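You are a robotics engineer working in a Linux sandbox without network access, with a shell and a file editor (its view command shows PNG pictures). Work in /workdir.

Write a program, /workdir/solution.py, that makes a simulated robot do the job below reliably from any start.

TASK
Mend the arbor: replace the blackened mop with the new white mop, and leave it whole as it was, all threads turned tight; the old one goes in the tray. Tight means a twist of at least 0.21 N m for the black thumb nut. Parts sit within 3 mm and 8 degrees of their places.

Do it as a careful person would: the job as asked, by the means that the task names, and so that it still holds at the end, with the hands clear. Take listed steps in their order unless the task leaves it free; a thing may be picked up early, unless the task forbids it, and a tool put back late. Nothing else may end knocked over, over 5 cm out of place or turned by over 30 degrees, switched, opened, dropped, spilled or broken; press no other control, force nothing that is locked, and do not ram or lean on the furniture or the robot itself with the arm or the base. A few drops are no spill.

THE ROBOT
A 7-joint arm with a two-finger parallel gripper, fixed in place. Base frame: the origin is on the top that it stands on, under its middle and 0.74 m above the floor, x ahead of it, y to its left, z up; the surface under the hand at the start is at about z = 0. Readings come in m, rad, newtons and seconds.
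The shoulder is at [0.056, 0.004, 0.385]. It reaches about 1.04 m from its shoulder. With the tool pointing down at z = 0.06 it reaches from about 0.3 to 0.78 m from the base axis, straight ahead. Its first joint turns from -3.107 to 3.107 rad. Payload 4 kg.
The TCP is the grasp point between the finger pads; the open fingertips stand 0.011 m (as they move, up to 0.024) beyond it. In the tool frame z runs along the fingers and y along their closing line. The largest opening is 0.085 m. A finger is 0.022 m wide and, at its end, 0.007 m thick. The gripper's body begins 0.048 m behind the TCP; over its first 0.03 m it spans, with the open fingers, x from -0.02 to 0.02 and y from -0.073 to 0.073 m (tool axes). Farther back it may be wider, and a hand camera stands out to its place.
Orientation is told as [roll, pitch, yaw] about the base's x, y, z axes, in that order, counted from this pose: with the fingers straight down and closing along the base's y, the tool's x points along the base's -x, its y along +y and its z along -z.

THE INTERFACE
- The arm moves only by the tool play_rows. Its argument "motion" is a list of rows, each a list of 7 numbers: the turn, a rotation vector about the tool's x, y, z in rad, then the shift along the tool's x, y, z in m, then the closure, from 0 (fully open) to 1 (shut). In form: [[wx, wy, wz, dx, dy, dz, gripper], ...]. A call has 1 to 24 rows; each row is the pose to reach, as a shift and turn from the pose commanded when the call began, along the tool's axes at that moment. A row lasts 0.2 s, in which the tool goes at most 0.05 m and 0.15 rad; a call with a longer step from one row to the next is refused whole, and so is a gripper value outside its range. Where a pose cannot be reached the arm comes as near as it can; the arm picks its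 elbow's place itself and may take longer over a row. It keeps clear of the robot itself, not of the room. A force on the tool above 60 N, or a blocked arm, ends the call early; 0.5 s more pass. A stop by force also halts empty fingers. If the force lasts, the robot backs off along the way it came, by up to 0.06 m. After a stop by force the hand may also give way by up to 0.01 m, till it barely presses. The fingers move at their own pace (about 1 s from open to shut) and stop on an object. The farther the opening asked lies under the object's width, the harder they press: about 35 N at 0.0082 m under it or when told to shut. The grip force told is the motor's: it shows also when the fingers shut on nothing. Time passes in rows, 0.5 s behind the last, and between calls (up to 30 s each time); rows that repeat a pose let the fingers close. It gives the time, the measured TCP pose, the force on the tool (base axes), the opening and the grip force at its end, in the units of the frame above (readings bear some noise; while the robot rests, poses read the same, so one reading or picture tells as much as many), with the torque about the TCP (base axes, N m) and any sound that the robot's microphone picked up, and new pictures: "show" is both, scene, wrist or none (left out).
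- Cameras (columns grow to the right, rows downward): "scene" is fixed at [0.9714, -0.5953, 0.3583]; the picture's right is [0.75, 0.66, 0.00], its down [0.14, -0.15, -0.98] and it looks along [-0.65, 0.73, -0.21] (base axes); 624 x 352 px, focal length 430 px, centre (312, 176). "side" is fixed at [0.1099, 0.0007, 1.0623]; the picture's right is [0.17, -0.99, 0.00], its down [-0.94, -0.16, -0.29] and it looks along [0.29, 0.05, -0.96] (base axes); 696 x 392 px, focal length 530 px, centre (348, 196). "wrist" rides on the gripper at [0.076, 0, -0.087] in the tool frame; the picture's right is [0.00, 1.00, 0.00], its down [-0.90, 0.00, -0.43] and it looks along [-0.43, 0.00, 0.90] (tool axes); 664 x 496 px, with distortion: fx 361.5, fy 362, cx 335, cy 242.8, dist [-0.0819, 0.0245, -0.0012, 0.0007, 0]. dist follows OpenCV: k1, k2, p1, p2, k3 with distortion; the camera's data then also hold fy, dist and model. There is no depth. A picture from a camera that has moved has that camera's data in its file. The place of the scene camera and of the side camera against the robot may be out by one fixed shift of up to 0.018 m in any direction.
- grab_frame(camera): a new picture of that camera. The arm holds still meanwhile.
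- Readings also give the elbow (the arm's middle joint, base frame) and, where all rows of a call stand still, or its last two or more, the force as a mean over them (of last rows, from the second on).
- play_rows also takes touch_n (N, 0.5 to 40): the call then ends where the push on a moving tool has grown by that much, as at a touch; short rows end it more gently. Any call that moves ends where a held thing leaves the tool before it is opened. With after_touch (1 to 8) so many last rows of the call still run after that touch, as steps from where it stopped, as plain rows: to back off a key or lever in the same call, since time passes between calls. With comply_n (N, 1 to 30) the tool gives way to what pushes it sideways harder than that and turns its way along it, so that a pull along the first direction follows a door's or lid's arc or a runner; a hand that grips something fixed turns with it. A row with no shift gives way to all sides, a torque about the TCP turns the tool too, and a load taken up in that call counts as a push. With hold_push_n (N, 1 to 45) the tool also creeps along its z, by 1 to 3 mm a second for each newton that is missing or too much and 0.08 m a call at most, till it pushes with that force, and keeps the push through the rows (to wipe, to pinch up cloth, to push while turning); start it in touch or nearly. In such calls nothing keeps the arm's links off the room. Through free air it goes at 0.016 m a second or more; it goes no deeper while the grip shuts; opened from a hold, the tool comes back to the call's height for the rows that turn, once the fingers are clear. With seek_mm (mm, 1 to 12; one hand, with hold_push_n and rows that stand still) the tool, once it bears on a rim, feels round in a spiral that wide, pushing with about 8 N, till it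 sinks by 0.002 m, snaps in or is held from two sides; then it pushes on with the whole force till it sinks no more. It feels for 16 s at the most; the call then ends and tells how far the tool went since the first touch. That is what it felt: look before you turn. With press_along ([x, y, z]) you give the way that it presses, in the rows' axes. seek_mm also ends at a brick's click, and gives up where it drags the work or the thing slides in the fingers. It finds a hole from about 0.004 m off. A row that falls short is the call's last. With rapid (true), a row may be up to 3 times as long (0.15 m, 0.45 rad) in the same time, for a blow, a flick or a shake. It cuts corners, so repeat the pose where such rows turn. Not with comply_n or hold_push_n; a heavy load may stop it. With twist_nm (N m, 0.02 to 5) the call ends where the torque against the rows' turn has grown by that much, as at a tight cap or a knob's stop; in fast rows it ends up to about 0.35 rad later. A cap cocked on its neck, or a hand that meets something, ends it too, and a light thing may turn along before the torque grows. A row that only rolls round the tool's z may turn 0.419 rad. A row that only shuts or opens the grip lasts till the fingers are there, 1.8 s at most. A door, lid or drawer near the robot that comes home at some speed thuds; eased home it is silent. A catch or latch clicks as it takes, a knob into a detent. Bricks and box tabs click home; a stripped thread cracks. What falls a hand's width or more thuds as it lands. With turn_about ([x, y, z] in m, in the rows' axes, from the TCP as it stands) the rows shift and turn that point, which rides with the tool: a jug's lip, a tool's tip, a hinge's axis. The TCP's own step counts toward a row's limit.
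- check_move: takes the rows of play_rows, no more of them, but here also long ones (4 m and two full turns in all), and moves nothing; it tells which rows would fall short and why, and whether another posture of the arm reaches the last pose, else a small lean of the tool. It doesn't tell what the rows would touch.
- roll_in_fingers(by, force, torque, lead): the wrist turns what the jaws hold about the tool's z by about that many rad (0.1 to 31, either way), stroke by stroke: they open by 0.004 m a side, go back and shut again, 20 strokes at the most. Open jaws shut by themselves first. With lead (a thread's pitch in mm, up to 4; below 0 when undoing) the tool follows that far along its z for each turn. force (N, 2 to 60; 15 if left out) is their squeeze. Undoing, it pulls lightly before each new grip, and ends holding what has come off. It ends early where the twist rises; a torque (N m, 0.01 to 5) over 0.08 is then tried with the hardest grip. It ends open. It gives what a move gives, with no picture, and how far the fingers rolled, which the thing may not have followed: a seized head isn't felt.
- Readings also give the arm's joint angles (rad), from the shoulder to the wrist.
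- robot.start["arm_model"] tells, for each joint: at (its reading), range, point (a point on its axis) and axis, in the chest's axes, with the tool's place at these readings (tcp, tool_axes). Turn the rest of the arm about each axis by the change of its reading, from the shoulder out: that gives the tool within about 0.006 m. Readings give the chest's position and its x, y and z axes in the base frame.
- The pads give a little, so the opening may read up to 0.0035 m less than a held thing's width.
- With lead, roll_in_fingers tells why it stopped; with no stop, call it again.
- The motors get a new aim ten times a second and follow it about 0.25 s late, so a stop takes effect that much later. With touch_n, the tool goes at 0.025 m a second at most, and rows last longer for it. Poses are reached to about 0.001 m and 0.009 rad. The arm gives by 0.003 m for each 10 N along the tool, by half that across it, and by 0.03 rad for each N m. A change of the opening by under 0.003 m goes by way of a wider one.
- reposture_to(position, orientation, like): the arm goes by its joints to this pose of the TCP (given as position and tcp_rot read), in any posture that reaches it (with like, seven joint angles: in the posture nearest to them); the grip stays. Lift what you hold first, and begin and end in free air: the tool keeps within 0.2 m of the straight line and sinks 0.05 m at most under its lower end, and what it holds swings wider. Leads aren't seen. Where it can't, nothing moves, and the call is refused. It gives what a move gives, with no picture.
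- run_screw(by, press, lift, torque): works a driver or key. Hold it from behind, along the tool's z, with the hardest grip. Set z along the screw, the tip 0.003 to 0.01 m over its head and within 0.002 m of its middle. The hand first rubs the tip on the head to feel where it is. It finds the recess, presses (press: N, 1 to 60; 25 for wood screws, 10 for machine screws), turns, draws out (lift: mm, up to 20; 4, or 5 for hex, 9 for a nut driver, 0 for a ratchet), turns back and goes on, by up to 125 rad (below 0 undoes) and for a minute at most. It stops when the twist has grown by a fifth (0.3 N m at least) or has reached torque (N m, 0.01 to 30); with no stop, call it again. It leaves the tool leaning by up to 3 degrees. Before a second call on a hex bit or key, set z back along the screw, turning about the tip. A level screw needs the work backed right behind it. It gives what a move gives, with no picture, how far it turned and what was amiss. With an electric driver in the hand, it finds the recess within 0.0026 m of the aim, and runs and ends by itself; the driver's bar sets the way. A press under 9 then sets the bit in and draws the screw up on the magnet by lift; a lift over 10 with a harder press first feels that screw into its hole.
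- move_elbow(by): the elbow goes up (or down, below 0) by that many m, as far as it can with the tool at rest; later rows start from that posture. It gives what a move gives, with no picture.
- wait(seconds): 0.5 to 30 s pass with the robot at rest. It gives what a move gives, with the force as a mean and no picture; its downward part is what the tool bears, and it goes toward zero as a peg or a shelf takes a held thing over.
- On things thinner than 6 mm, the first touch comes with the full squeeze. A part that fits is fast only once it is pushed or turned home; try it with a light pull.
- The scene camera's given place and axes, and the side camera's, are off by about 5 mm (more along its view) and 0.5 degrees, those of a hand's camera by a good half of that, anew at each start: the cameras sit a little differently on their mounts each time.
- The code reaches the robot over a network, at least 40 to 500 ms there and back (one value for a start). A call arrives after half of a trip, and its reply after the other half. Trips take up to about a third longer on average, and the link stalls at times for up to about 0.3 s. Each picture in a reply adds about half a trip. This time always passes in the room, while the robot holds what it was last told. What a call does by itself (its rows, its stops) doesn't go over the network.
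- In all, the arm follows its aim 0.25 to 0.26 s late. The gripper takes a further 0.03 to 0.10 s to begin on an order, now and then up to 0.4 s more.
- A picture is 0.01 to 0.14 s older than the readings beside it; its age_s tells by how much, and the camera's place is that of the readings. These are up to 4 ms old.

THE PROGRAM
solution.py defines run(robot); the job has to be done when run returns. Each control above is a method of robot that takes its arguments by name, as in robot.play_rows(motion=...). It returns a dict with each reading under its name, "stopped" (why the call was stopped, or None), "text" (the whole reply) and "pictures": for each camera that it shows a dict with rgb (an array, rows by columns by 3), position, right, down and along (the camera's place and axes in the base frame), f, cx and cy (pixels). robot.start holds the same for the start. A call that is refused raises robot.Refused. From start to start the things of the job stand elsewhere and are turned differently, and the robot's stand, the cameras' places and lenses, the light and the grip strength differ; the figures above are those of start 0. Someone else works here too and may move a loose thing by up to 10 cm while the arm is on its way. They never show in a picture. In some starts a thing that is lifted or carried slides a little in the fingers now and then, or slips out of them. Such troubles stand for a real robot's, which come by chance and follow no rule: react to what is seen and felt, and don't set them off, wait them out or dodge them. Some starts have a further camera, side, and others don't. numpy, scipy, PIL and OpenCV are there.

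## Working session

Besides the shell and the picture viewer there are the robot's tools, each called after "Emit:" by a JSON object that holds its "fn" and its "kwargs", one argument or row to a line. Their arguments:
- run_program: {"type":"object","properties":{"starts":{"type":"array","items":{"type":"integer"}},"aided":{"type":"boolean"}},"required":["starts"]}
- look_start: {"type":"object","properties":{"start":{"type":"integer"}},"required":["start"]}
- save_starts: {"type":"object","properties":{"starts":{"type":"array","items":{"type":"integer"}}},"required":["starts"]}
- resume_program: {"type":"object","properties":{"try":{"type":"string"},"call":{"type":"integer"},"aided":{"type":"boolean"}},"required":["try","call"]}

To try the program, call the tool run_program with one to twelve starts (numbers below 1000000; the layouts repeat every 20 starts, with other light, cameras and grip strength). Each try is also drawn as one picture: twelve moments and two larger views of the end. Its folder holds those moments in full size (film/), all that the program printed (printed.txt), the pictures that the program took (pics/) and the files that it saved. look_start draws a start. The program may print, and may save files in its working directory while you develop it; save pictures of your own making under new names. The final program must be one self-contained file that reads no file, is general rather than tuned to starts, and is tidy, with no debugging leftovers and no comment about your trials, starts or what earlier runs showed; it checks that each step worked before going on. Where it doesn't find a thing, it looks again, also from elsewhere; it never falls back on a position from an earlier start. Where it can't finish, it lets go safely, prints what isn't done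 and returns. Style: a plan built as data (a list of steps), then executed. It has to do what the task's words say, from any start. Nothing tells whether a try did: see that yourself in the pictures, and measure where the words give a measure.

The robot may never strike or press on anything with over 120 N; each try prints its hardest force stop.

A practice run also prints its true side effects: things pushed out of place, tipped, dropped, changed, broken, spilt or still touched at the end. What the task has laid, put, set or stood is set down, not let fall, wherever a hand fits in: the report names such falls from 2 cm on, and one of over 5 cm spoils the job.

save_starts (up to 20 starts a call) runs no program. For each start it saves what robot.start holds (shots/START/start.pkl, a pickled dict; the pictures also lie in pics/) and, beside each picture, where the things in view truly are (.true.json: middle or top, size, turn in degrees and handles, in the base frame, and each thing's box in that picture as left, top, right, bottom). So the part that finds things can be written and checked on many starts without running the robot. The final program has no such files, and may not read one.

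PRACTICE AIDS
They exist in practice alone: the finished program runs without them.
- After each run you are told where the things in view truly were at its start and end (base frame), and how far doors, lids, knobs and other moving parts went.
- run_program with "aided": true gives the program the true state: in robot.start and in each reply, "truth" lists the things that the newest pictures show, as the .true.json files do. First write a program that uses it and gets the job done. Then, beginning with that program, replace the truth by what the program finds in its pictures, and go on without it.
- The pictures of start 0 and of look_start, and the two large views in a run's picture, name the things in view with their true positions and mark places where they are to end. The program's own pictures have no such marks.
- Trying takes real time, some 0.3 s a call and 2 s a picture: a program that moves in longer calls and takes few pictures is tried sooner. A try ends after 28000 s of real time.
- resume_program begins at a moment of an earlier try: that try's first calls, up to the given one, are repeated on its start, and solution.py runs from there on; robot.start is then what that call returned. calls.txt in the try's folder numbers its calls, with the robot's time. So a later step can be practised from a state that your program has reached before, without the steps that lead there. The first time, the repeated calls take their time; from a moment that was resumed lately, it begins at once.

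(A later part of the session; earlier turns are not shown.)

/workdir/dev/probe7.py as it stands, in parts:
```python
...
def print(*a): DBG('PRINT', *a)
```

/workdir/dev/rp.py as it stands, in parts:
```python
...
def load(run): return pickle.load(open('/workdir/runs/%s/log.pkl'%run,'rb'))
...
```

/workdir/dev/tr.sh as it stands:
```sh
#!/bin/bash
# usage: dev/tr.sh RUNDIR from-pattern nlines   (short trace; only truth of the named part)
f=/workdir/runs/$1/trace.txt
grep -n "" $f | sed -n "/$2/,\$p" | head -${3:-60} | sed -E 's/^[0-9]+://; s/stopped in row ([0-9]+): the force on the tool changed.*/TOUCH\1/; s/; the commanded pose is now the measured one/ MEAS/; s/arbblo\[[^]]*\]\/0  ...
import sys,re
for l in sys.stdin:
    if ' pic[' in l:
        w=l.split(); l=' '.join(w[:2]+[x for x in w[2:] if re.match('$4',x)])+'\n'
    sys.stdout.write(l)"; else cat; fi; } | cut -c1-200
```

Emit:
{"fn": "run_program", "kwargs": {
  "starts": [40,44,45,46,47,49],
  "aided": true
}}

```text
start 40: the program ran to its end; ended at 368 s after 182 calls; force stops 0; side effects: none; picture: runs/022_start40/film.png
truly, at the start (base frame, m): arbor block middle [0.392, 0.18, 0.083], turned 30.0 degrees; yellow sisal mop middle [0.392, 0.18, 0.062], turned 30.0 degrees; white mop middle [0.421, 0.053, 0.008], turned 167.0 degrees; red felt mop middle [0.392, 0.18, 0.128], turned 30.0 degrees; steel flange middle [0.392, 0.18, 0.14], turned 30.0 degrees; black thumb nut middle [0.392, 0.18, 0.152], turned 30.0 degrees; blackened mop middle [0.392, 0.18, 0.095], turned 30.0 degrees; scrap top [0.608, 0.025, 0.004], turned -44.0 degrees; arbor leaflet middle [0.214, 0.374, 0.133], turned 0.0 degrees; tray middle [0.608, 0.025, 0.013], turned -44.0 degrees
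truly, at the end (base frame, m): arbor block middle [0.392, 0.18, 0.083], turned 30.0 degrees; yellow sisal mop middle [0.392, 0.18, 0.062], turned 30.0 degrees; white mop middle [0.421, 0.053, 0.008], turned 167.0 degrees; red felt mop middle [0.392, 0.18, 0.128], turned 30.0 degrees; steel flange middle [0.392, 0.18, 0.14], turned 30.0 degrees; black thumb nut middle [0.58, 0.196, 0.007], turned 0.0 degrees; blackened mop middle [0.392, 0.18, 0.095], turned 30.0 degrees; scrap top [0.608, 0.025, 0.004], turned -44.0 degrees; tray middle [0.608, 0.025, 0.013], turned -44.0 degrees; arbor leaflet middle [0.214, 0.374, 0.133], turned 0.0 degrees
real 413 s

start 44: the program ran to its end; ended at 2011 s after 1020 calls; force stops 0; side effects: none; picture: runs/022_start44/film.png
truly, at the start (base frame, m): arbor block middle [0.442, 0.299, 0.083], turned -28.0 degrees; yellow sisal mop middle [0.442, 0.299, 0.062], turned -28.0 degrees; white mop middle [0.584, 0.281, 0.008], turned 13.0 degrees; brass spacer middle [0.442, 0.299, 0.112], turned -28.0 degrees; red felt mop middle [0.442, 0.299, 0.128], turned -28.0 degrees; steel flange middle [0.442, 0.299, 0.14], turned -28.0 degrees; black thumb nut middle [0.442, 0.299, 0.152], turned -28.0 degrees; blackened mop middle [0.442, 0.299, 0.095], turned -28.0 degrees; scrap top [0.661, 0.112, 0.004], turned -71.0 degrees; tray middle [0.661, 0.112, 0.013], turned -71.0 degrees
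truly, at the end (base frame, m): arbor block middle [0.442, 0.299, 0.083], turned -28.0 degrees; yellow sisal mop middle [0.442, 0.299, 0.062], turned -29.0 degrees; white mop middle [0.584, 0.281, 0.008], turned 13.0 degrees; brass spacer middle [0.442, 0.299, 0.112], turned -29.0 degrees; red felt mop middle [0.442, 0.298, 0.128], turned -29.0 degrees; steel flange middle [0.443, 0.298, 0.165], turned -43.0 degrees; black thumb nut middle [0.41, 0.155, 0.007], turned 14.0 degrees; blackened mop middle [0.442, 0.299, 0.095], turned -29.0 degrees; scrap top [0.661, 0.112, 0.004], turned -71.0 degrees
real 1661 s

start 45: the program ran to its end; ended at 1612 s after 776 calls; force stops 0; side effects: ar flange1 was dropped, not set down; ar nut was dropped, not set down; picture: runs/022_start45/film.png
truly, at the start (base frame, m): arbor block middle [0.533, 0.033, 0.083], turned -68.0 degrees; steel flange middle [0.533, 0.033, 0.05], turned -68.0 degrees; yellow sisal mop middle [0.533, 0.033, 0.062], turned -68.0 degrees; brass spacer middle [0.533, 0.033, 0.078], turned -68.0 degrees; white mop middle [0.694, -0.025, 0.008], turned 17.0 degrees; brass spacer middle [0.533, 0.033, 0.112], turned -68.0 degrees; red felt mop middle [0.533, 0.033, 0.128], turned -68.0 degrees; steel flange middle [0.533, 0.033, 0.14], turned -68.0 degrees; black thumb nut middle [0.533, 0.033, 0.152], turned -68.0 degrees; blackened mop middle [0.533, 0.033, 0.095], turned -68.0 degrees; scrap top [0.828, -0.026, 0.004], turned -31.0 degrees; arbor leaflet middle [0.36, 0.265, 0.133], turned 10.0 degrees
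truly, at the end (base frame, m): arbor block middle [0.532, 0.034, 0.083], turned -68.0 degrees; steel flange middle [0.532, 0.034, 0.05], turned -68.0 degrees; yellow sisal mop middle [0.532, 0.034, 0.062], turned -69.0 degrees; brass spacer middle [0.532, 0.034, 0.078], turned -68.0 degrees; white mop middle [0.532, 0.033, 0.095], turned 48.0 degrees; brass spacer middle [0.532, 0.033, 0.112], turned -70.0 degrees; red felt mop middle [0.532, 0.034, 0.128], turned 77.0 degrees; steel flange middle [0.532, 0.034, 0.14], turned 52.0 degrees; black thumb nut middle [0.532, 0.034, 0.152], turned -41.0 degrees; blackened mop middle [0.833, -0.027, 0.012], turned -73.0 degrees; scrap top [0.828, -0.026, 0.004], turned -31.0 degrees; arbor leaflet middle [0.36, 0.265, 0.133], turned 10.0 degrees
real 1366 s

start 46: the program ran to its end; ended at 945 s after 436 calls; force stops 0; side effects: ar nut on the floor; picture: runs/022_start46/film.png
truly, at the start (base frame, m): arbor block middle [0.485, 0.028, 0.083], turned 43.0 degrees; steel flange middle [0.485, 0.028, 0.05], turned 43.0 degrees; yellow sisal mop middle [0.485, 0.028, 0.062], turned 43.0 degrees; brass spacer middle [0.485, 0.028, 0.078], turned 43.0 degrees; white mop middle [0.655, -0.066, 0.008], turned -112.0 degrees; brass spacer middle [0.485, 0.028, 0.112], turned 43.0 degrees; red felt mop middle [0.485, 0.028, 0.128], turned 43.0 degrees; steel flange middle [0.485, 0.028, 0.14], turned 43.0 degrees; black thumb nut middle [0.485, 0.028, 0.152], turned 43.0 degrees; blackened mop middle [0.485, 0.028, 0.095], turned 43.0 degrees; scrap top [0.851, -0.105, 0.004], turned -40.0 degrees
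truly, at the end (base frame, m): arbor block middle [0.485, 0.028, 0.083], turned 43.0 degrees; steel flange middle [0.485, 0.028, 0.05], turned 43.0 degrees; yellow sisal mop middle [0.485, 0.028, 0.062], turned 43.0 degrees; brass spacer middle [0.485, 0.028, 0.078], turned 43.0 degrees; white mop middle [0.655, -0.066, 0.008], turned -112.0 degrees; brass spacer middle [0.485, 0.028, 0.112], turned 43.0 degrees; red felt mop middle [0.485, 0.028, 0.128], turned 43.0 degrees; steel flange middle [0.485, 0.028, 0.14], turned 43.0 degrees; black thumb nut middle [1.445, -1.561, -0.733], turned 5.0 degrees; blackened mop middle [0.485, 0.028, 0.095], turned 43.0 degrees; scrap top [0.851, -0.105, 0.004], turned -40.0 degrees
real 842 s

start 47: the program ran to its end; ended at 1453 s after 849 calls; force stops 0; side effects: none; picture: runs/022_start47/film.png
truly, at the start (base frame, m): arbor block middle [0.593, 0.106, 0.083], turned 13.0 degrees; yellow sisal mop middle [0.593, 0.106, 0.062], turned 13.0 degrees; brass spacer middle [0.593, 0.106, 0.078], turned 13.0 degrees; white mop middle [0.576, -0.049, 0.008], turned -106.0 degrees; brass spacer middle [0.593, 0.106, 0.112], turned 13.0 degrees; red felt mop middle [0.593, 0.106, 0.128], turned 13.0 degrees; steel flange middle [0.593, 0.106, 0.14], turned 13.0 degrees; black thumb nut middle [0.593, 0.106, 0.152], turned 13.0 degrees; blackened mop middle [0.593, 0.106, 0.095], turned 13.0 degrees; scrap top [0.773, 0.03, 0.004], turned -8.0 degrees; arbor leaflet middle [0.209, 0.32, 0.133], turned -4.0 degrees
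truly, at the end (base frame, m): arbor block middle [0.592, 0.106, 0.083], turned 13.0 degrees; yellow sisal mop middle [0.593, 0.106, 0.062], turned 11.0 degrees; brass spacer middle [0.593, 0.106, 0.078], turned 10.0 degrees; white mop middle [0.593, 0.106, 0.095], turned 81.0 degrees; brass spacer middle [0.592, 0.106, 0.112], turned 58.0 degrees; red felt mop middle [0.592, 0.106, 0.128], turned 42.0 degrees; steel flange middle [0.592, 0.106, 0.14], turned 6.0 degrees; black thumb nut middle [0.592, 0.106, 0.152], turned -134.0 degrees; blackened mop middle [0.775, 0.031, 0.012], turned 28.0 degrees; scrap top [0.773, 0.03, 0.004], turned -8.0 degrees
real 1364 s

start 49: the program ran to its end; ended at 1243 s after 676 calls; force stops 0; side effects: ar flange1 was dropped, not set down; ar nut was dropped, not set down; picture: runs/022_start49/film.png
truly, at the start (base frame, m): arbor block middle [0.503, 0.343, 0.083], turned -24.0 degrees; steel flange middle [0.503, 0.343, 0.05], turned -24.0 degrees; yellow sisal mop middle [0.503, 0.343, 0.062], turned -24.0 degrees; brass spacer middle [0.503, 0.343, 0.078], turned -24.0 degrees; white mop middle [0.574, 0.115, 0.008], turned -37.0 degrees; brass spacer middle [0.503, 0.343, 0.112], turned -24.0 degrees; red felt mop middle [0.503, 0.343, 0.128], turned -24.0 degrees; steel flange middle [0.503, 0.343, 0.14], turned -24.0 degrees; black thumb nut middle [0.503, 0.343, 0.152], turned -24.0 degrees; blackened mop middle [0.503, 0.343, 0.095], turned -24.0 degrees; scrap top [0.693, 0.339, 0.004], turned 8.0 degrees
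truly, at the end (base frame, m): arbor block middle [0.503, 0.343, 0.083], turned -25.0 degrees; steel flange middle [0.503, 0.343, 0.05], turned -26.0 degrees; yellow sisal mop middle [0.503, 0.343, 0.062], turned -26.0 degrees; brass spacer middle [0.503, 0.343, 0.078], turned -26.0 degrees; white mop middle [0.503, 0.343, 0.095], turned -141.0 degrees; brass spacer middle [0.502, 0.343, 0.112], turned 103.0 degrees; red felt mop middle [0.503, 0.343, 0.128], turned -170.0 degrees; steel flange middle [0.503, 0.343, 0.14], turned -64.0 degrees; black thumb nut middle [0.503, 0.343, 0.152], turned 156.0 degrees; blackened mop middle [0.694, 0.339, 0.012], turned -32.0 degrees; scrap top [0.693, 0.339, 0.004], turned 8.0 degrees; arbor leaflet middle [0.32, 0.549, 0.133], turned 5.0 degrees
real 1191 s
```

```bash
cd /workdir && for s in 40 44 45 46 47 49; do echo "== $s"; grep -E '^(INJECT|PRINT|RESCUE|CRASH|boss)' runs/022_start$s/trace.txt | grep -v "isn't between the fingers" | cut -c1-150 | uniq -c | sed 's/^ *//' ; done
```

```text
== 40
1 INJECT thumb nut
1 boss 0.281
1 RESCUE thumb nut FAIL r0.49 a0.11 z0.007 t180 -> r0.58 a0.15 z0.015 t90
7 PRINT lay the nut aside: the arm out of reach
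1 PRINT While letting go: it found no way there; nothing moved
1 PRINT Not done: lay the nut aside; lay the flange aside; lay the red mop aside; lay the spacer aside; put the blackened mop in the tray; put the white
== 44
1 INJECT thumb nut
1 RESCUE thumb nut FAIL r0.53 a0.00 z0.167 t21 -> r0.53 a0.00 z0.167 t21
1 PRINT lay the nut aside: the thumb nut wasn't found
1 INJECT thumb nut
1 boss 0.307
1 RESCUE thumb nut FAIL r0.43 a0.12 z0.007 t180 -> r0.44 a0.15 z0.015 t90
1 PRINT lay the nut aside: the arm stopped in row 18: the held thing left the tool; the commanded pose is now the measured one
1 boss 0.299
1 boss 0.022
1 RESCUE thumb nut ok r0.42 a0.19 z0.007 t180 -> r0.44 a0.15 z0.007 t0
1 PRINT lay the flange aside: the arm stopped in row 10: the held thing left the tool; the commanded pose is now the measured one
1 INJECT flange
1 RESCUE flange FAIL r0.53 a0.00 z0.165 t21 -> r0.53 a0.00 z0.165 t21
1 PRINT lay the flange aside: the flange wasn't found
1 RESCUE flange FAIL r0.53 a0.00 z0.165 t21 -> r0.53 a0.00 z0.165 t21
1 PRINT lay the flange aside: the flange wasn't found
1 RESCUE flange FAIL r0.53 a0.00 z0.165 t21 -> r0.53 a0.00 z0.165 t21
1 PRINT lay the flange aside: the flange wasn't found
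1 RESCUE flange FAIL r0.53 a0.00 z0.165 t21 -> r0.53 a0.00 z0.165 t21
1 PRINT lay the flange aside: the flange wasn't found
1 RESCUE flange FAIL r0.53 a0.00 z0.165 t21 -> r0.53 a0.00 z0.165 t21
1 PRINT lay the flange aside: the flange wasn't found
1 RESCUE flange FAIL r0.53 a0.00 z0.165 t21 -> r0.53 a0.00 z0.165 t21
1 PRINT lay the flange aside: the flange wasn't found
1 PRINT Not done: lay the flange aside; lay the red mop aside; lay the spacer aside; put the blackened mop in the tray; put the white mop on; put the sp
== 45
1 INJECT thumb nut
1 boss 0.280
1 boss 0.032
1 RESCUE thumb nut ok r0.46 a0.08 z0.007 t180 -> r0.57 a0.15 z0.007 t0
1 INJECT flange
1 RESCUE flange ok r0.47 a0.07 z0.005 t180 -> r0.39 a0.15 z0.005 t180
1 INJECT red mop
1 RESCUE red mop ok r0.41 a0.16 z0.007 t0 -> r0.66 a0.15 z0.007 t0
1 INJECT spacer
1 RESCUE spacer ok r0.37 a0.22 z0.010 t90 -> r0.45 a0.19 z0.080 t178
1 INJECT blackened mop
1 INJECT white mop
1 RESCUE white mop ok unseen
1 INJECT spacer
1 RESCUE spacer ok r0.47 a0.08 z0.010 t90 -> r0.62 a0.10 z0.074 t180
1 INJECT thumb nut
1 boss 0.026
1 RESCUE thumb nut ok r0.52 a0.05 z0.035 t0 -> r0.57 a0.15 z0.007 t0
1 PRINT Done: the white mop is on, the nut is tight and the blackened mop is in the tray.
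== 46
1 INJECT thumb nut
1 RESCUE thumb nut FAIL r2.13 a1.86 z-0.733 t0 -> r2.13 a1.86 z-0.733 t0
1 PRINT lay the nut aside: the thumb nut wasn't found
1 RESCUE thumb nut FAIL r2.13 a1.86 z-0.733 t0 -> r2.13 a1.86 z-0.733 t0
1 PRINT lay the nut aside: the thumb nut wasn't found
1 RESCUE thumb nut FAIL r2.13 a1.86 z-0.733 t0 -> r2.13 a1.86 z-0.733 t0
1 PRINT lay the nut aside: the thumb nut wasn't found
1 RESCUE thumb nut FAIL r2.13 a1.86 z-0.733 t0 -> r2.13 a1.86 z-0.733 t0
1 PRINT lay the nut aside: the thumb nut wasn't found
1 RESCUE thumb nut FAIL r2.13 a1.86 z-0.733 t0 -> r2.13 a1.86 z-0.733 t0
1 PRINT lay the nut aside: the thumb nut wasn't found
1 RESCUE thumb nut FAIL r2.13 a1.86 z-0.733 t0 -> r2.13 a1.86 z-0.733 t0
1 PRINT lay the nut aside: the thumb nut wasn't found
1 RESCUE thumb nut FAIL r2.13 a1.86 z-0.733 t0 -> r2.13 a1.86 z-0.733 t0
1 PRINT lay the nut aside: the thumb nut wasn't found
1 PRINT Not done: lay the nut aside; lay the flange aside; lay the red mop aside; lay the spacer aside; put the blackened mop in the tray; put the white
== 47
1 INJECT thumb nut
1 boss 0.233
1 boss 0.047
1 RESCUE thumb nut ok r0.60 a0.09 z0.007 t180 -> r0.45 a0.15 z0.007 t0
1 INJECT flange
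1 INJECT red mop
1 RESCUE red mop ok r0.48 a0.13 z0.007 t0 -> r0.48 a0.20 z0.007 t0
1 INJECT spacer
1 RESCUE spacer ok r0.41 a0.21 z0.009 t0 -> r0.67 a0.22 z0.009 t0
1 INJECT blackened mop
1 RESCUE blackened mop ok r0.74 a0.13 z0.008 t0 -> r0.41 a0.21 z0.008 t0
1 PRINT put the white mop on: the fingers met something above the white mop
1 INJECT white mop
1 RESCUE white mop ok r0.56 a0.05 z0.055 t53 -> r0.58 a0.14 z0.008 t0
1 INJECT spacer
1 RESCUE spacer ok r0.67 a0.30 z0.010 t90 -> r0.61 a0.18 z0.077 t172
1 INJECT thumb nut
1 boss 0.317
1 RESCUE thumb nut FAIL r0.45 a0.20 z0.007 t180 -> r0.59 a0.18 z0.078 t90
2 PRINT put the nut back: the arm out of reach
1 boss 0.023
1 RESCUE thumb nut ok r0.62 a0.15 z0.016 t90 -> r0.56 a0.15 z0.007 t0
1 PRINT Done: the white mop is on, the nut is tight and the blackened mop is in the tray.
== 49
1 INJECT thumb nut
1 boss 0.027
1 RESCUE thumb nut ok r0.55 a0.07 z0.007 t0 -> r0.46 a0.15 z0.007 t0
1 INJECT flange
1 RESCUE flange ok r0.59 a0.28 z0.005 t0 -> r0.51 a0.15 z0.005 t0
1 INJECT red mop
1 RESCUE red mop ok r0.60 a0.18 z0.007 t0 -> r0.51 a0.15 z0.007 t0
1 INJECT spacer
1 RESCUE spacer ok r0.43 a0.24 z0.010 t90 -> r0.64 a0.15 z0.009 t0
1 INJECT blackened mop
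1 INJECT white mop
1 RESCUE white mop ok r0.57 a0.06 z0.025 t42 -> r0.57 a0.19 z0.008 t0
1 INJECT spacer
1 RESCUE spacer ok r0.62 a0.10 z0.009 t0 -> r0.58 a0.18 z0.009 t0
1 INJECT thumb nut
1 boss 0.021
1 RESCUE thumb nut ok r0.49 a0.14 z0.007 t0 -> r0.51 a0.15 z0.007 t0
1 PRINT Done: the white mop is on, the nut is tight and the blackened mop is in the tray.
```

```bash
cd /workdir && dev/tr.sh 022_start40 "^[0-9]*:boss" 48 'thu' | grep -v '^part\|^shape' | cut -c1-220; echo; grep -n "out of reach" runs/022_start47/trace.txt | cut -c1-260 | head -5
```

```text
boss 0.281
110 215.1 play n1 p[0.5046,0.2177,0.0906] y-2.74 q0.6,0.7,-0.6 F[-0.4, -1.0, 0.0] M-0.02 w0.0431  
111 216.4 play n3 p[0.5039,0.216,0.2116] y-2.74 q0.5,1.0,-0.5 F[0.9, -0.5, 0.2] M-0.03 w0.0431  
112 217.9 play n4 p[0.5054,0.2186,0.3506] y-2.73 q0.4,1.3,-0.4 F[-0.2, 0.0, -0.9] M-0.01 w0.0431  
113 220.5 repo n0 p[0.5318,0.2312,0.4203] y-2.73 q0.0,1.5,-0.0 F[-0.1, -0.2, 0.2] M0.00 w0.0431  
114 223.6 play n12 p[0.5316,0.2298,0.2598] y-1.13 q0.3,1.1,1.4 F[0.5, -0.2, -0.2] M-0.02 w0.0431  
115 pic[168] thunut[0.531,0.23,0.007]/180
116 226.8 play n12 p[0.5316,0.2306,0.2608] y-2.73 q-0.0,1.1,-0.0 F[1.4, 0.2, -0.1] M0.02 w0.0431  
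117 pic[170] thunut[0.531,0.23,0.007]/180
118 229.9 play n12 p[0.5321,0.2311,0.2597] y1.95 q-0.3,1.1,-1.4 F[-0.4, 0.4, -0.4] M-0.02 w0.0431  
119 pic[172] thunut[0.531,0.23,0.007]/180
solid thumb nut [0.5311,0.2312,0.005] [-0.0646,-0.1032,0.9926] 0.611
way thumb nut 0.015 1.962 0.950
astray [0.5386,0.2237,0.0246] 5.498 0.950 -0.621 1.571
121 236.8 play n24 p[0.5374,0.2237,0.2149] y-1.18 q0.4,1.1,1.5 F[-0.3, -0.2, 0.1] M0.00 w0.0494  
122 238.1 play n3 p[0.5383,0.2237,0.2099] y-0.78 q0.4,1.6,1.8 F[1.2, 0.5, -0.3] M0.05 w0.0494  
123 238.9 play n1 p[0.5382,0.2239,0.2098] y-0.78 q0.4,1.6,1.8 F[-0.5, 0.3, 0.2] M0.01 w0.0494  
124 245.0 play{'touch_n': 8} n12 p[0.5382,0.2236,0.0738] y-0.78 q0.5,1.6,2.0 F[0.1, 0.4, 0.4] M0.01 w0.0494  
125 247.6 play{'touch_n': 8} n10 p[0.5385,0.2238,0.0256] y-0.78 q0.5,1.6,2.0 F[-0.5, 0.8, 0.0] M-0.03 w0.0494  
126 248.8 play n1 p[0.5387,0.2236,0.026] y-0.78 q0.5,1.6,2.0 F[-0.2, -1.2, 0.8] M0.01 w0.0303  
127 254.2 play{'touch_n': 9} n24 p[0.5387,0.2226,0.1427] y-0.78 q0.5,1.6,1.9 F[-0.2, 0.8, -0.6] M-0.02 w0.0303  
128 257.6 play{'touch_n': 9} n14 p[0.5388,0.2251,0.2111] y-0.78 q0.4,1.6,1.8 F[-0.4, 0.0, 0.2] M0.00 w0.0303  
way thumb nut 0.030 -0.872 -0.621
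130 263.4 play n24 p[0.5098,0.2413,0.2093] y2.65 q-0.1,1.5,-0.8 F[-0.5, 1.0, -0.7] M0.03 w0.0303  
131 264.6 play n3 p[0.509,0.2407,0.0958] y2.65 q-0.1,1.3,-0.7 F[-0.1, -0.1, -0.5] M-0.02 w0.0303  
132 pic[189] thunut[0.492,0.249,0.085]/90
133 265.9 play n3 p[0.5519,0.2196,0.0926] y2.65 q-0.1,1.5,-0.7 F[0.3, 0.0, -0.1] M-0.01 w0.0303  
134 267.0 play n2 p[0.5514,0.2198,0.0623] y2.65 q-0.1,1.4,-0.7 F[-1.0, -0.1, -1.3] M0.00 w0.0303  
135 269.4 play{'touch_n': 3} n10 p[0.5498,0.2195,0.0254] y2.65 q-0.1,1.4,-0.7 F[-0.5, -0.2, 1.7] M0.00 w0.0303 TOUCH9
136 270.4 play n1 p[0.5503,0.2196,0.0252] y2.65 q-0.1,1.4,-0.7 F[-0.8, -0.5, 0.3] M0.01 w0.0433  
137 272.2 play n6 p[0.5487,0.2201,0.0903] y2.65 q-0.1,1.5,-0.7 F[-0.5, -0.4, 0.2] M-0.01 w0.0433  
138 274.1 play n3 p[0.5524,0.2213,0.2106] y2.65 q-0.1,1.7,-0.8 F[-0.6, 0.1, 0.4] M-0.01 w0.0433  
139 275.6 play n4 p[0.5511,0.2183,0.3495] y2.65 q-0.2,2.0,-0.9 F[0.5, 0.2, -0.1] M0.02 w0.0433  
140 278.8 repo n0 p[0.5314,0.23,0.4194] y-2.73 q0.0,1.5,-0.0 F[1.1, -0.1, 0.7] M-0.02 w0.0433  
141 282.7 play n12 p[0.5311,0.2297,0.2605] y-1.13 q0.3,1.1,1.3 F[0.0, -0.2, -1.0] M-0.05 w0.0433  
142 pic[199] thunut[0.534,0.229,0.015]/90
143 285.9 play n12 p[0.531,0.2296,0.261] y-2.73 q-0.0,1.1,-0.0 F[-0.1, 0.3, 0.2] M0.01 w0.0433  
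144 pic[201] thunut[0.534,0.229,0.015]/90
145 289.1 play n12 p[0.5321,0.2306,0.2611] y1.95 q-0.3,1.1,-1.4 F[-1.1, -1.0, -0.4] M0.02 w0.0433  
146 pic[203] thunut[0.534,0.229,0.015]/90
solid thumb nut [0.5335,0.2293,0.014] [0.8891,-0.4571,-0.0222] 0.466
way thumb nut 0.015 2.261 0.000
astray [0.5335,0.2293,0.0324] 5.808 0.000 0.950 -0.599
148 296.6 play n24 p[0.5328,0.2293,0.2176] y-1.02 q0.3,1.0,1.4 F[0.8, -0.2, 0.7] M-0.03 w0.0492  
149 297.9 play n4 p[0.5337,0.2299,0.2091] y-0.48 q0.5,1.0,1.9 F[0.5, 0.2, -0.7] M0.00 w0.0492  
150 298.8 play n1 p[0.5337,0.2306,0.2091] y-0.48 q0.5,1.0,1.9 F[0.2, 0.5, 0.3] M0.01 w0.0492  
151 304.4 play{'touch_n': 8} n11 p[0.5338,0.2306,0.0829] y-0.48 q0.6,0.7,1.8 F[0.5, 0.0, 0.2] M-0.01 w0.0492  
152 307.2 play{'touch_n': 8} n10 p[0.5324,0.2292,0.0322] y-0.48 q0.6,0.6,1.7 F[0.1, -0.6, 0.2] M-0.04 w0.0492  

24:13 26.9 move{'by': 0.2} n0 p[0.5476,0.0965,0.2103] y-2.97 q0.3,0.9,-0.2 F[0.2, -0.3, 0.3] M0.02 w0.0853  ['out of reach, approached as far as the arm can: row 1']
952:702 1183.8 play n4 p[0.5782,0.241,0.3348] y2.66 q-0.0,2.1,-1.0 F[-1.0, 0.2, 0.1] M0.00 w0.0436  ['out of reach, approached as far as the arm can: row 4 (row 4: joint 6 at its end (1 is at the shoulder); short by 0.015 m and 0.017 rad)']
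954:PRINT put the nut back: the arm out of reach
957:705 1187.4 play n1 p[0.5765,0.2406,0.3424] y2.67 q-0.0,2.0,-1.0 F[0.3, -0.6, 0.4] M0.01 w0.0493  ['out of reach, approached as far as the arm can: row 1 (row 1: joint 6 at its end (1 is at the shoulder); short by 0.007 m and 0.017 rad)']
958:PRINT put the nut back: the arm out of reach
```

```bash
cd /workdir && grep -A45 "^152 307" runs/022_start40/trace.txt | grep -v '^part\|^shape' | sed -E 's/ (arb|whi|bra|red|ste|bla)[a-z]*\[[^ ]*//g' | cut -c1-260; grep -B8 -A8 "^702 " runs/022_start47/trace.txt | sed -E 's/ (arb|whi|bra|red|ste|bla)[a-z]*\[[^ ]*//g'| cut -c1-200; python - <<'E'
import pickle
log=pickle.load(open('/workdir/runs/022_start40/log.pkl','rb'))
for j in log[0][2]['arm_model']['joints'] if 'joints' in log[0][2]['arm_model'] else []: print(j['range'])
E
```

```text
152 307.2 play{'touch_n': 8} n10 p[0.5324,0.2292,0.0322] y-0.48 q0.6,0.6,1.7 F[0.1, -0.6, 0.2] M-0.04 w0.0492  
153 308.6 play n1 p[0.5325,0.229,0.0324] y-0.48 q0.6,0.6,1.7 F[-0.1, -0.6, -0.9] M-0.01 w0.0301  
154 314.0 play{'touch_n': 9} n24 p[0.5352,0.2297,0.1516] y-0.48 q0.5,0.9,1.8 F[0.1, 0.1, -1.3] M-0.03 w0.0301  
155 317.0 play{'touch_n': 9} n12 p[0.5342,0.2293,0.2102] y-0.48 q0.5,1.0,1.9 F[0.7, -0.7, 0.7] M0.03 w0.0301  
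way thumb nut 0.030 2.122 0.950
157 319.5 play n7 p[0.5799,0.1946,0.2116] y-0.64 q0.0,2.1,2.2 F[-1.2, 0.5, -1.7] M0.04 w0.0301  
158 320.8 play n3 p[0.5826,0.1937,0.0963] y-0.63 q0.0,2.1,2.3 F[0.6, 0.0, 0.5] M0.00 w0.0301  ['out of reach, approached as far as the arm can: row 3 (row 3: joint 6 at its end (1 is at the shoulder); short by 0.006 m and 0.0 rad)']
RESCUE thumb nut FAIL r0.49 a0.11 z0.007 t180 -> r0.58 a0.15 z0.015 t90
PRINT lay the nut aside: the arm out of reach
159 321.9 wait{'seconds': 0.5} n0 p[0.5819,0.194,0.0965] y-0.63 q0.0,2.0,2.3 F[0.1, -0.1, -0.3] M0.01 w0.0301  
160 327.1 play{'touch_n': 9} n23 p[0.5773,0.1941,0.2094] y-0.63 q0.1,2.0,2.2 F[-0.2, 0.5, -1.1] M0.00 w0.0301  
161 328.1 play n4 p[0.5769,0.1917,0.2589] y-0.64 q0.1,2.1,2.1 F[0.2, -0.3, -0.7] M0.00 w0.0301  ['out of reach, approached as far as the arm can: row 2 (row 2: joint 6 at its end (1 is at the shoulder); short by 0.022 m and 0.017 rad)']
PRINT lay the nut aside: the arm out of reach
162 329.2 wait{'seconds': 0.5} n0 p[0.5771,0.1919,0.2581] y-0.64 q0.1,2.1,2.1 F[0.5, -0.5, -1.0] M0.01 w0.0301  
163 330.0 play n3 p[0.5755,0.1921,0.2734] y-0.64 q0.1,2.0,2.1 F[0.9, 1.0, -0.8] M0.05 w0.0301  ['out of reach, approached as far as the arm can: row 1 (row 1: joint 6 at its end (1 is at the shoulder); short by 0.016 m and 0.0 rad)']
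PRINT lay the nut aside: the arm out of reach
164 331.1 wait{'seconds': 0.5} n0 p[0.5755,0.1921,0.2733] y-0.64 q0.1,2.0,2.1 F[0.8, 0.3, -0.4] M0.03 w0.0301  
165 332.2 play n2 p[0.5765,0.1914,0.2928] y-0.64 q-0.1,2.1,2.1 F[0.2, 0.1, -1.1] M-0.03 w0.0301  ['out of reach, approached as far as the arm can: row 1 (row 1: joint 6 at its end (1 is at the shoulder); short by 0.018 m and 0.017 rad)']
PRINT lay the nut aside: the arm out of reach
166 333.2 wait{'seconds': 0.5} n0 p[0.5765,0.1914,0.2928] y-0.64 q-0.1,2.1,2.1 F[-1.2, 0.3, -1.7] M-0.01 w0.0301  
167 334.2 play n2 p[0.5752,0.1912,0.3084] y-0.63 q0.1,2.0,2.0 F[-0.2, -0.2, -1.1] M0.01 w0.0301  ['out of reach, approached as far as the arm can: row 1 (row 1: joint 6 at its end (1 is at the shoulder); short by 0.013 m and 0.0 rad)']
PRINT lay the nut aside: the arm out of reach
168 335.4 wait{'seconds': 0.5} n0 p[0.575,0.1915,0.3081] y-0.63 q0.1,2.0,2.0 F[0.8, -0.2, -1.4] M-0.01 w0.0301  
169 336.2 play n2 p[0.5718,0.1905,0.3252] y-0.64 q0.1,2.1,2.0 F[0.0, 0.2, -0.8] M0.01 w0.0301  ['out of reach, approached as far as the arm can: row 1 (row 1: joint 6 at its end (1 is at the shoulder); short by 0.004 m and 0.0 rad)']
PRINT lay the nut aside: the arm out of reach
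170 337.3 wait{'seconds': 0.5} n0 p[0.5719,0.1906,0.3251] y-0.64 q0.1,2.1,2.0 F[0.0, -0.3, -0.3] M0.00 w0.0301  
171 338.1 play n1 p[0.5711,0.1897,0.334] y-0.63 q0.1,2.0,2.0 F[0.0, -0.8, -1.2] M-0.01 w0.0301  ['out of reach, approached as far as the arm can: row 1 (row 1: joint 6 at its end (1 is at the shoulder); short by 0.016 m and 0.0 rad)']
PRINT lay the nut aside: the arm out of reach
172 339.2 wait{'seconds': 0.5} n0 p[0.5711,0.1897,0.334] y-0.63 q0.1,2.0,2.0 F[0.3, 0.3, -0.2] M-0.05 w0.0301  
way thumb nut 0.030 2.122 0.950
174 reposture_to REFUSED it found no way there; nothing moved
PRINT While letting go: it found no way there; nothing moved
175 345.1 play{'touch_n': 5} n24 p[0.5782,0.1922,0.2147] y-0.63 q0.1,1.9,2.1 F[0.1, 0.6, -0.5] M0.01 w0.0301  
176 350.5 play{'touch_n': 5} n24 p[0.5828,0.1917,0.0948] y-0.63 q0.2,1.8,2.3 F[0.3, 0.2, -0.4] M0.03 w0.0301  
177 355.5 play{'touch_n': 5} n19 p[0.5847,0.1918,0.0235] y-0.63 q0.7,2.0,2.4 F[-0.1, -0.1, -0.1] M-0.01 w0.0301 stopped in row 16: the force on the tool changed by as much as was asked; the commanded pose now lies on the row's line, as far along as the tool go
178 356.6 play n1 p[0.5853,0.1926,0.0236] y-0.64 q0.7,2.0,2.4 F[0.2, 0.7, 0.0] M0.02 w0.0430  
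179 357.6 wait{'seconds': 0.5} n0 p[0.5852,0.1926,0.0236] y-0.64 q0.7,2.0,2.4 F[-0.1, -0.5, -0.2] M-0.01 w0.0430  
180 358.6 play n1 p[0.5852,0.1926,0.0236] y-0.64 q0.7,2.0,2.4 F[0.4, -0.7, -0.4] M-0.01 w0.0493  
181 364.1 play{'touch_n': 25} n24 p[0.5813,0.1919,0.1405] y-0.63 q0.7,1.9,2.1 F[0.3, 0.5, 0.0] M0.02 w0.0493  
182 367.5 play{'touch_n': 25} n14 p[0.5789,0.1914,0.2085] y-0.64 q0.6,1.9,2.0 F[-0.1, 0.0, -0.5] M0.01 w0.0493  
PRINT Not done: lay the nut aside; lay the flange aside; lay the red mop aside; lay the spacer aside; put the blackened mop in the tray; put the white mop on; put the spacer back; put the red mop back; put the flange back; put the nut back; tighten the nut; st
694 1172.9 play n3 p[0.54,0.2631,0.089] y2.66 q-0.0,1.4,-0.8 F[0.1, 0.0, -0.4] M0.02 w0.0301  
695 pic[993] felmop[0.592,0.106,0.128]/0 thunut[0.524,0.271,0.078]/90
696 1174.2 play n3 p[0.5797,0.2416,0.0896] y2.66 q-0.0,1.6,-0.8 F[-0.3, -0.1, -1.0] M0.04 w0.0301  
697 1175.2 play n2 p[0.5803,0.2422,0.0608] y2.66 q-0.0,1.6,-0.8 F[-0.3, 0.5, -0.4] M-0.03 w0.0301  
698 1177.6 play{'touch_n': 3} n10 p[0.5795,0.2428,0.0261] y2.66 q-0.0,1.6,-0.7 F[0.3, 0.3, 0.5] M0.01 w0.0301 stopped in row 9: the force on the tool changed by as much as was asked; the commanded pos
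699 1178.5 play n1 p[0.5796,0.2428,0.026] y2.66 q-0.0,1.6,-0.7 F[0.3, -0.9, -0.6] M-0.01 w0.0436  
700 1180.3 play n6 p[0.5798,0.2421,0.0898] y2.66 q-0.0,1.6,-0.8 F[0.0, 0.0, 0.5] M0.00 w0.0436  
701 1182.3 play n3 p[0.5804,0.2422,0.2091] y2.66 q-0.1,1.8,-0.8 F[-0.1, 0.3, 0.2] M-0.02 w0.0436  
702 1183.8 play n4 p[0.5782,0.241,0.3348] y2.66 q-0.0,2.1,-1.0 F[-1.0, 0.2, 0.1] M0.00 w0.0436  ['out of reach, approached as far as the arm can: row 4 (row 4: joint 6 at its end (1 is at the shoulder
RESCUE thumb nut FAIL r0.45 a0.20 z0.007 t180 -> r0.59 a0.18 z0.078 t90
PRINT put the nut back: the arm out of reach
703 1184.8 wait{'seconds': 0.5} n0 p[0.578,0.2409,0.3336] y2.66 q-0.0,2.1,-1.0 F[-0.3, 0.2, 0.8] M0.04 w0.0436  
704 1186.6 play n1 p[0.5775,0.241,0.3352] y2.66 q-0.0,2.1,-1.0 F[0.0, -0.8, 1.4] M-0.01 w0.0493  
705 1187.4 play n1 p[0.5765,0.2406,0.3424] y2.67 q-0.0,2.0,-1.0 F[0.3, -0.6, 0.4] M0.01 w0.0493  ['out of reach, approached as far as the arm can: row 1 (row 1: joint 6 at its end (1 is at the shoulde
PRINT put the nut back: the arm out of reach
706 1188.4 wait{'seconds': 0.5} n0 p[0.5765,0.2405,0.3426] y2.67 q-0.0,2.0,-1.0 F[-0.3, 0.2, -0.1] M-0.04 w0.0493  
707 1189.4 play n1 p[0.5765,0.2405,0.3426] y2.67 q-0.0,2.0,-1.0 F[0.0, 0.3, 0.0] M-0.03 w0.0554  
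```

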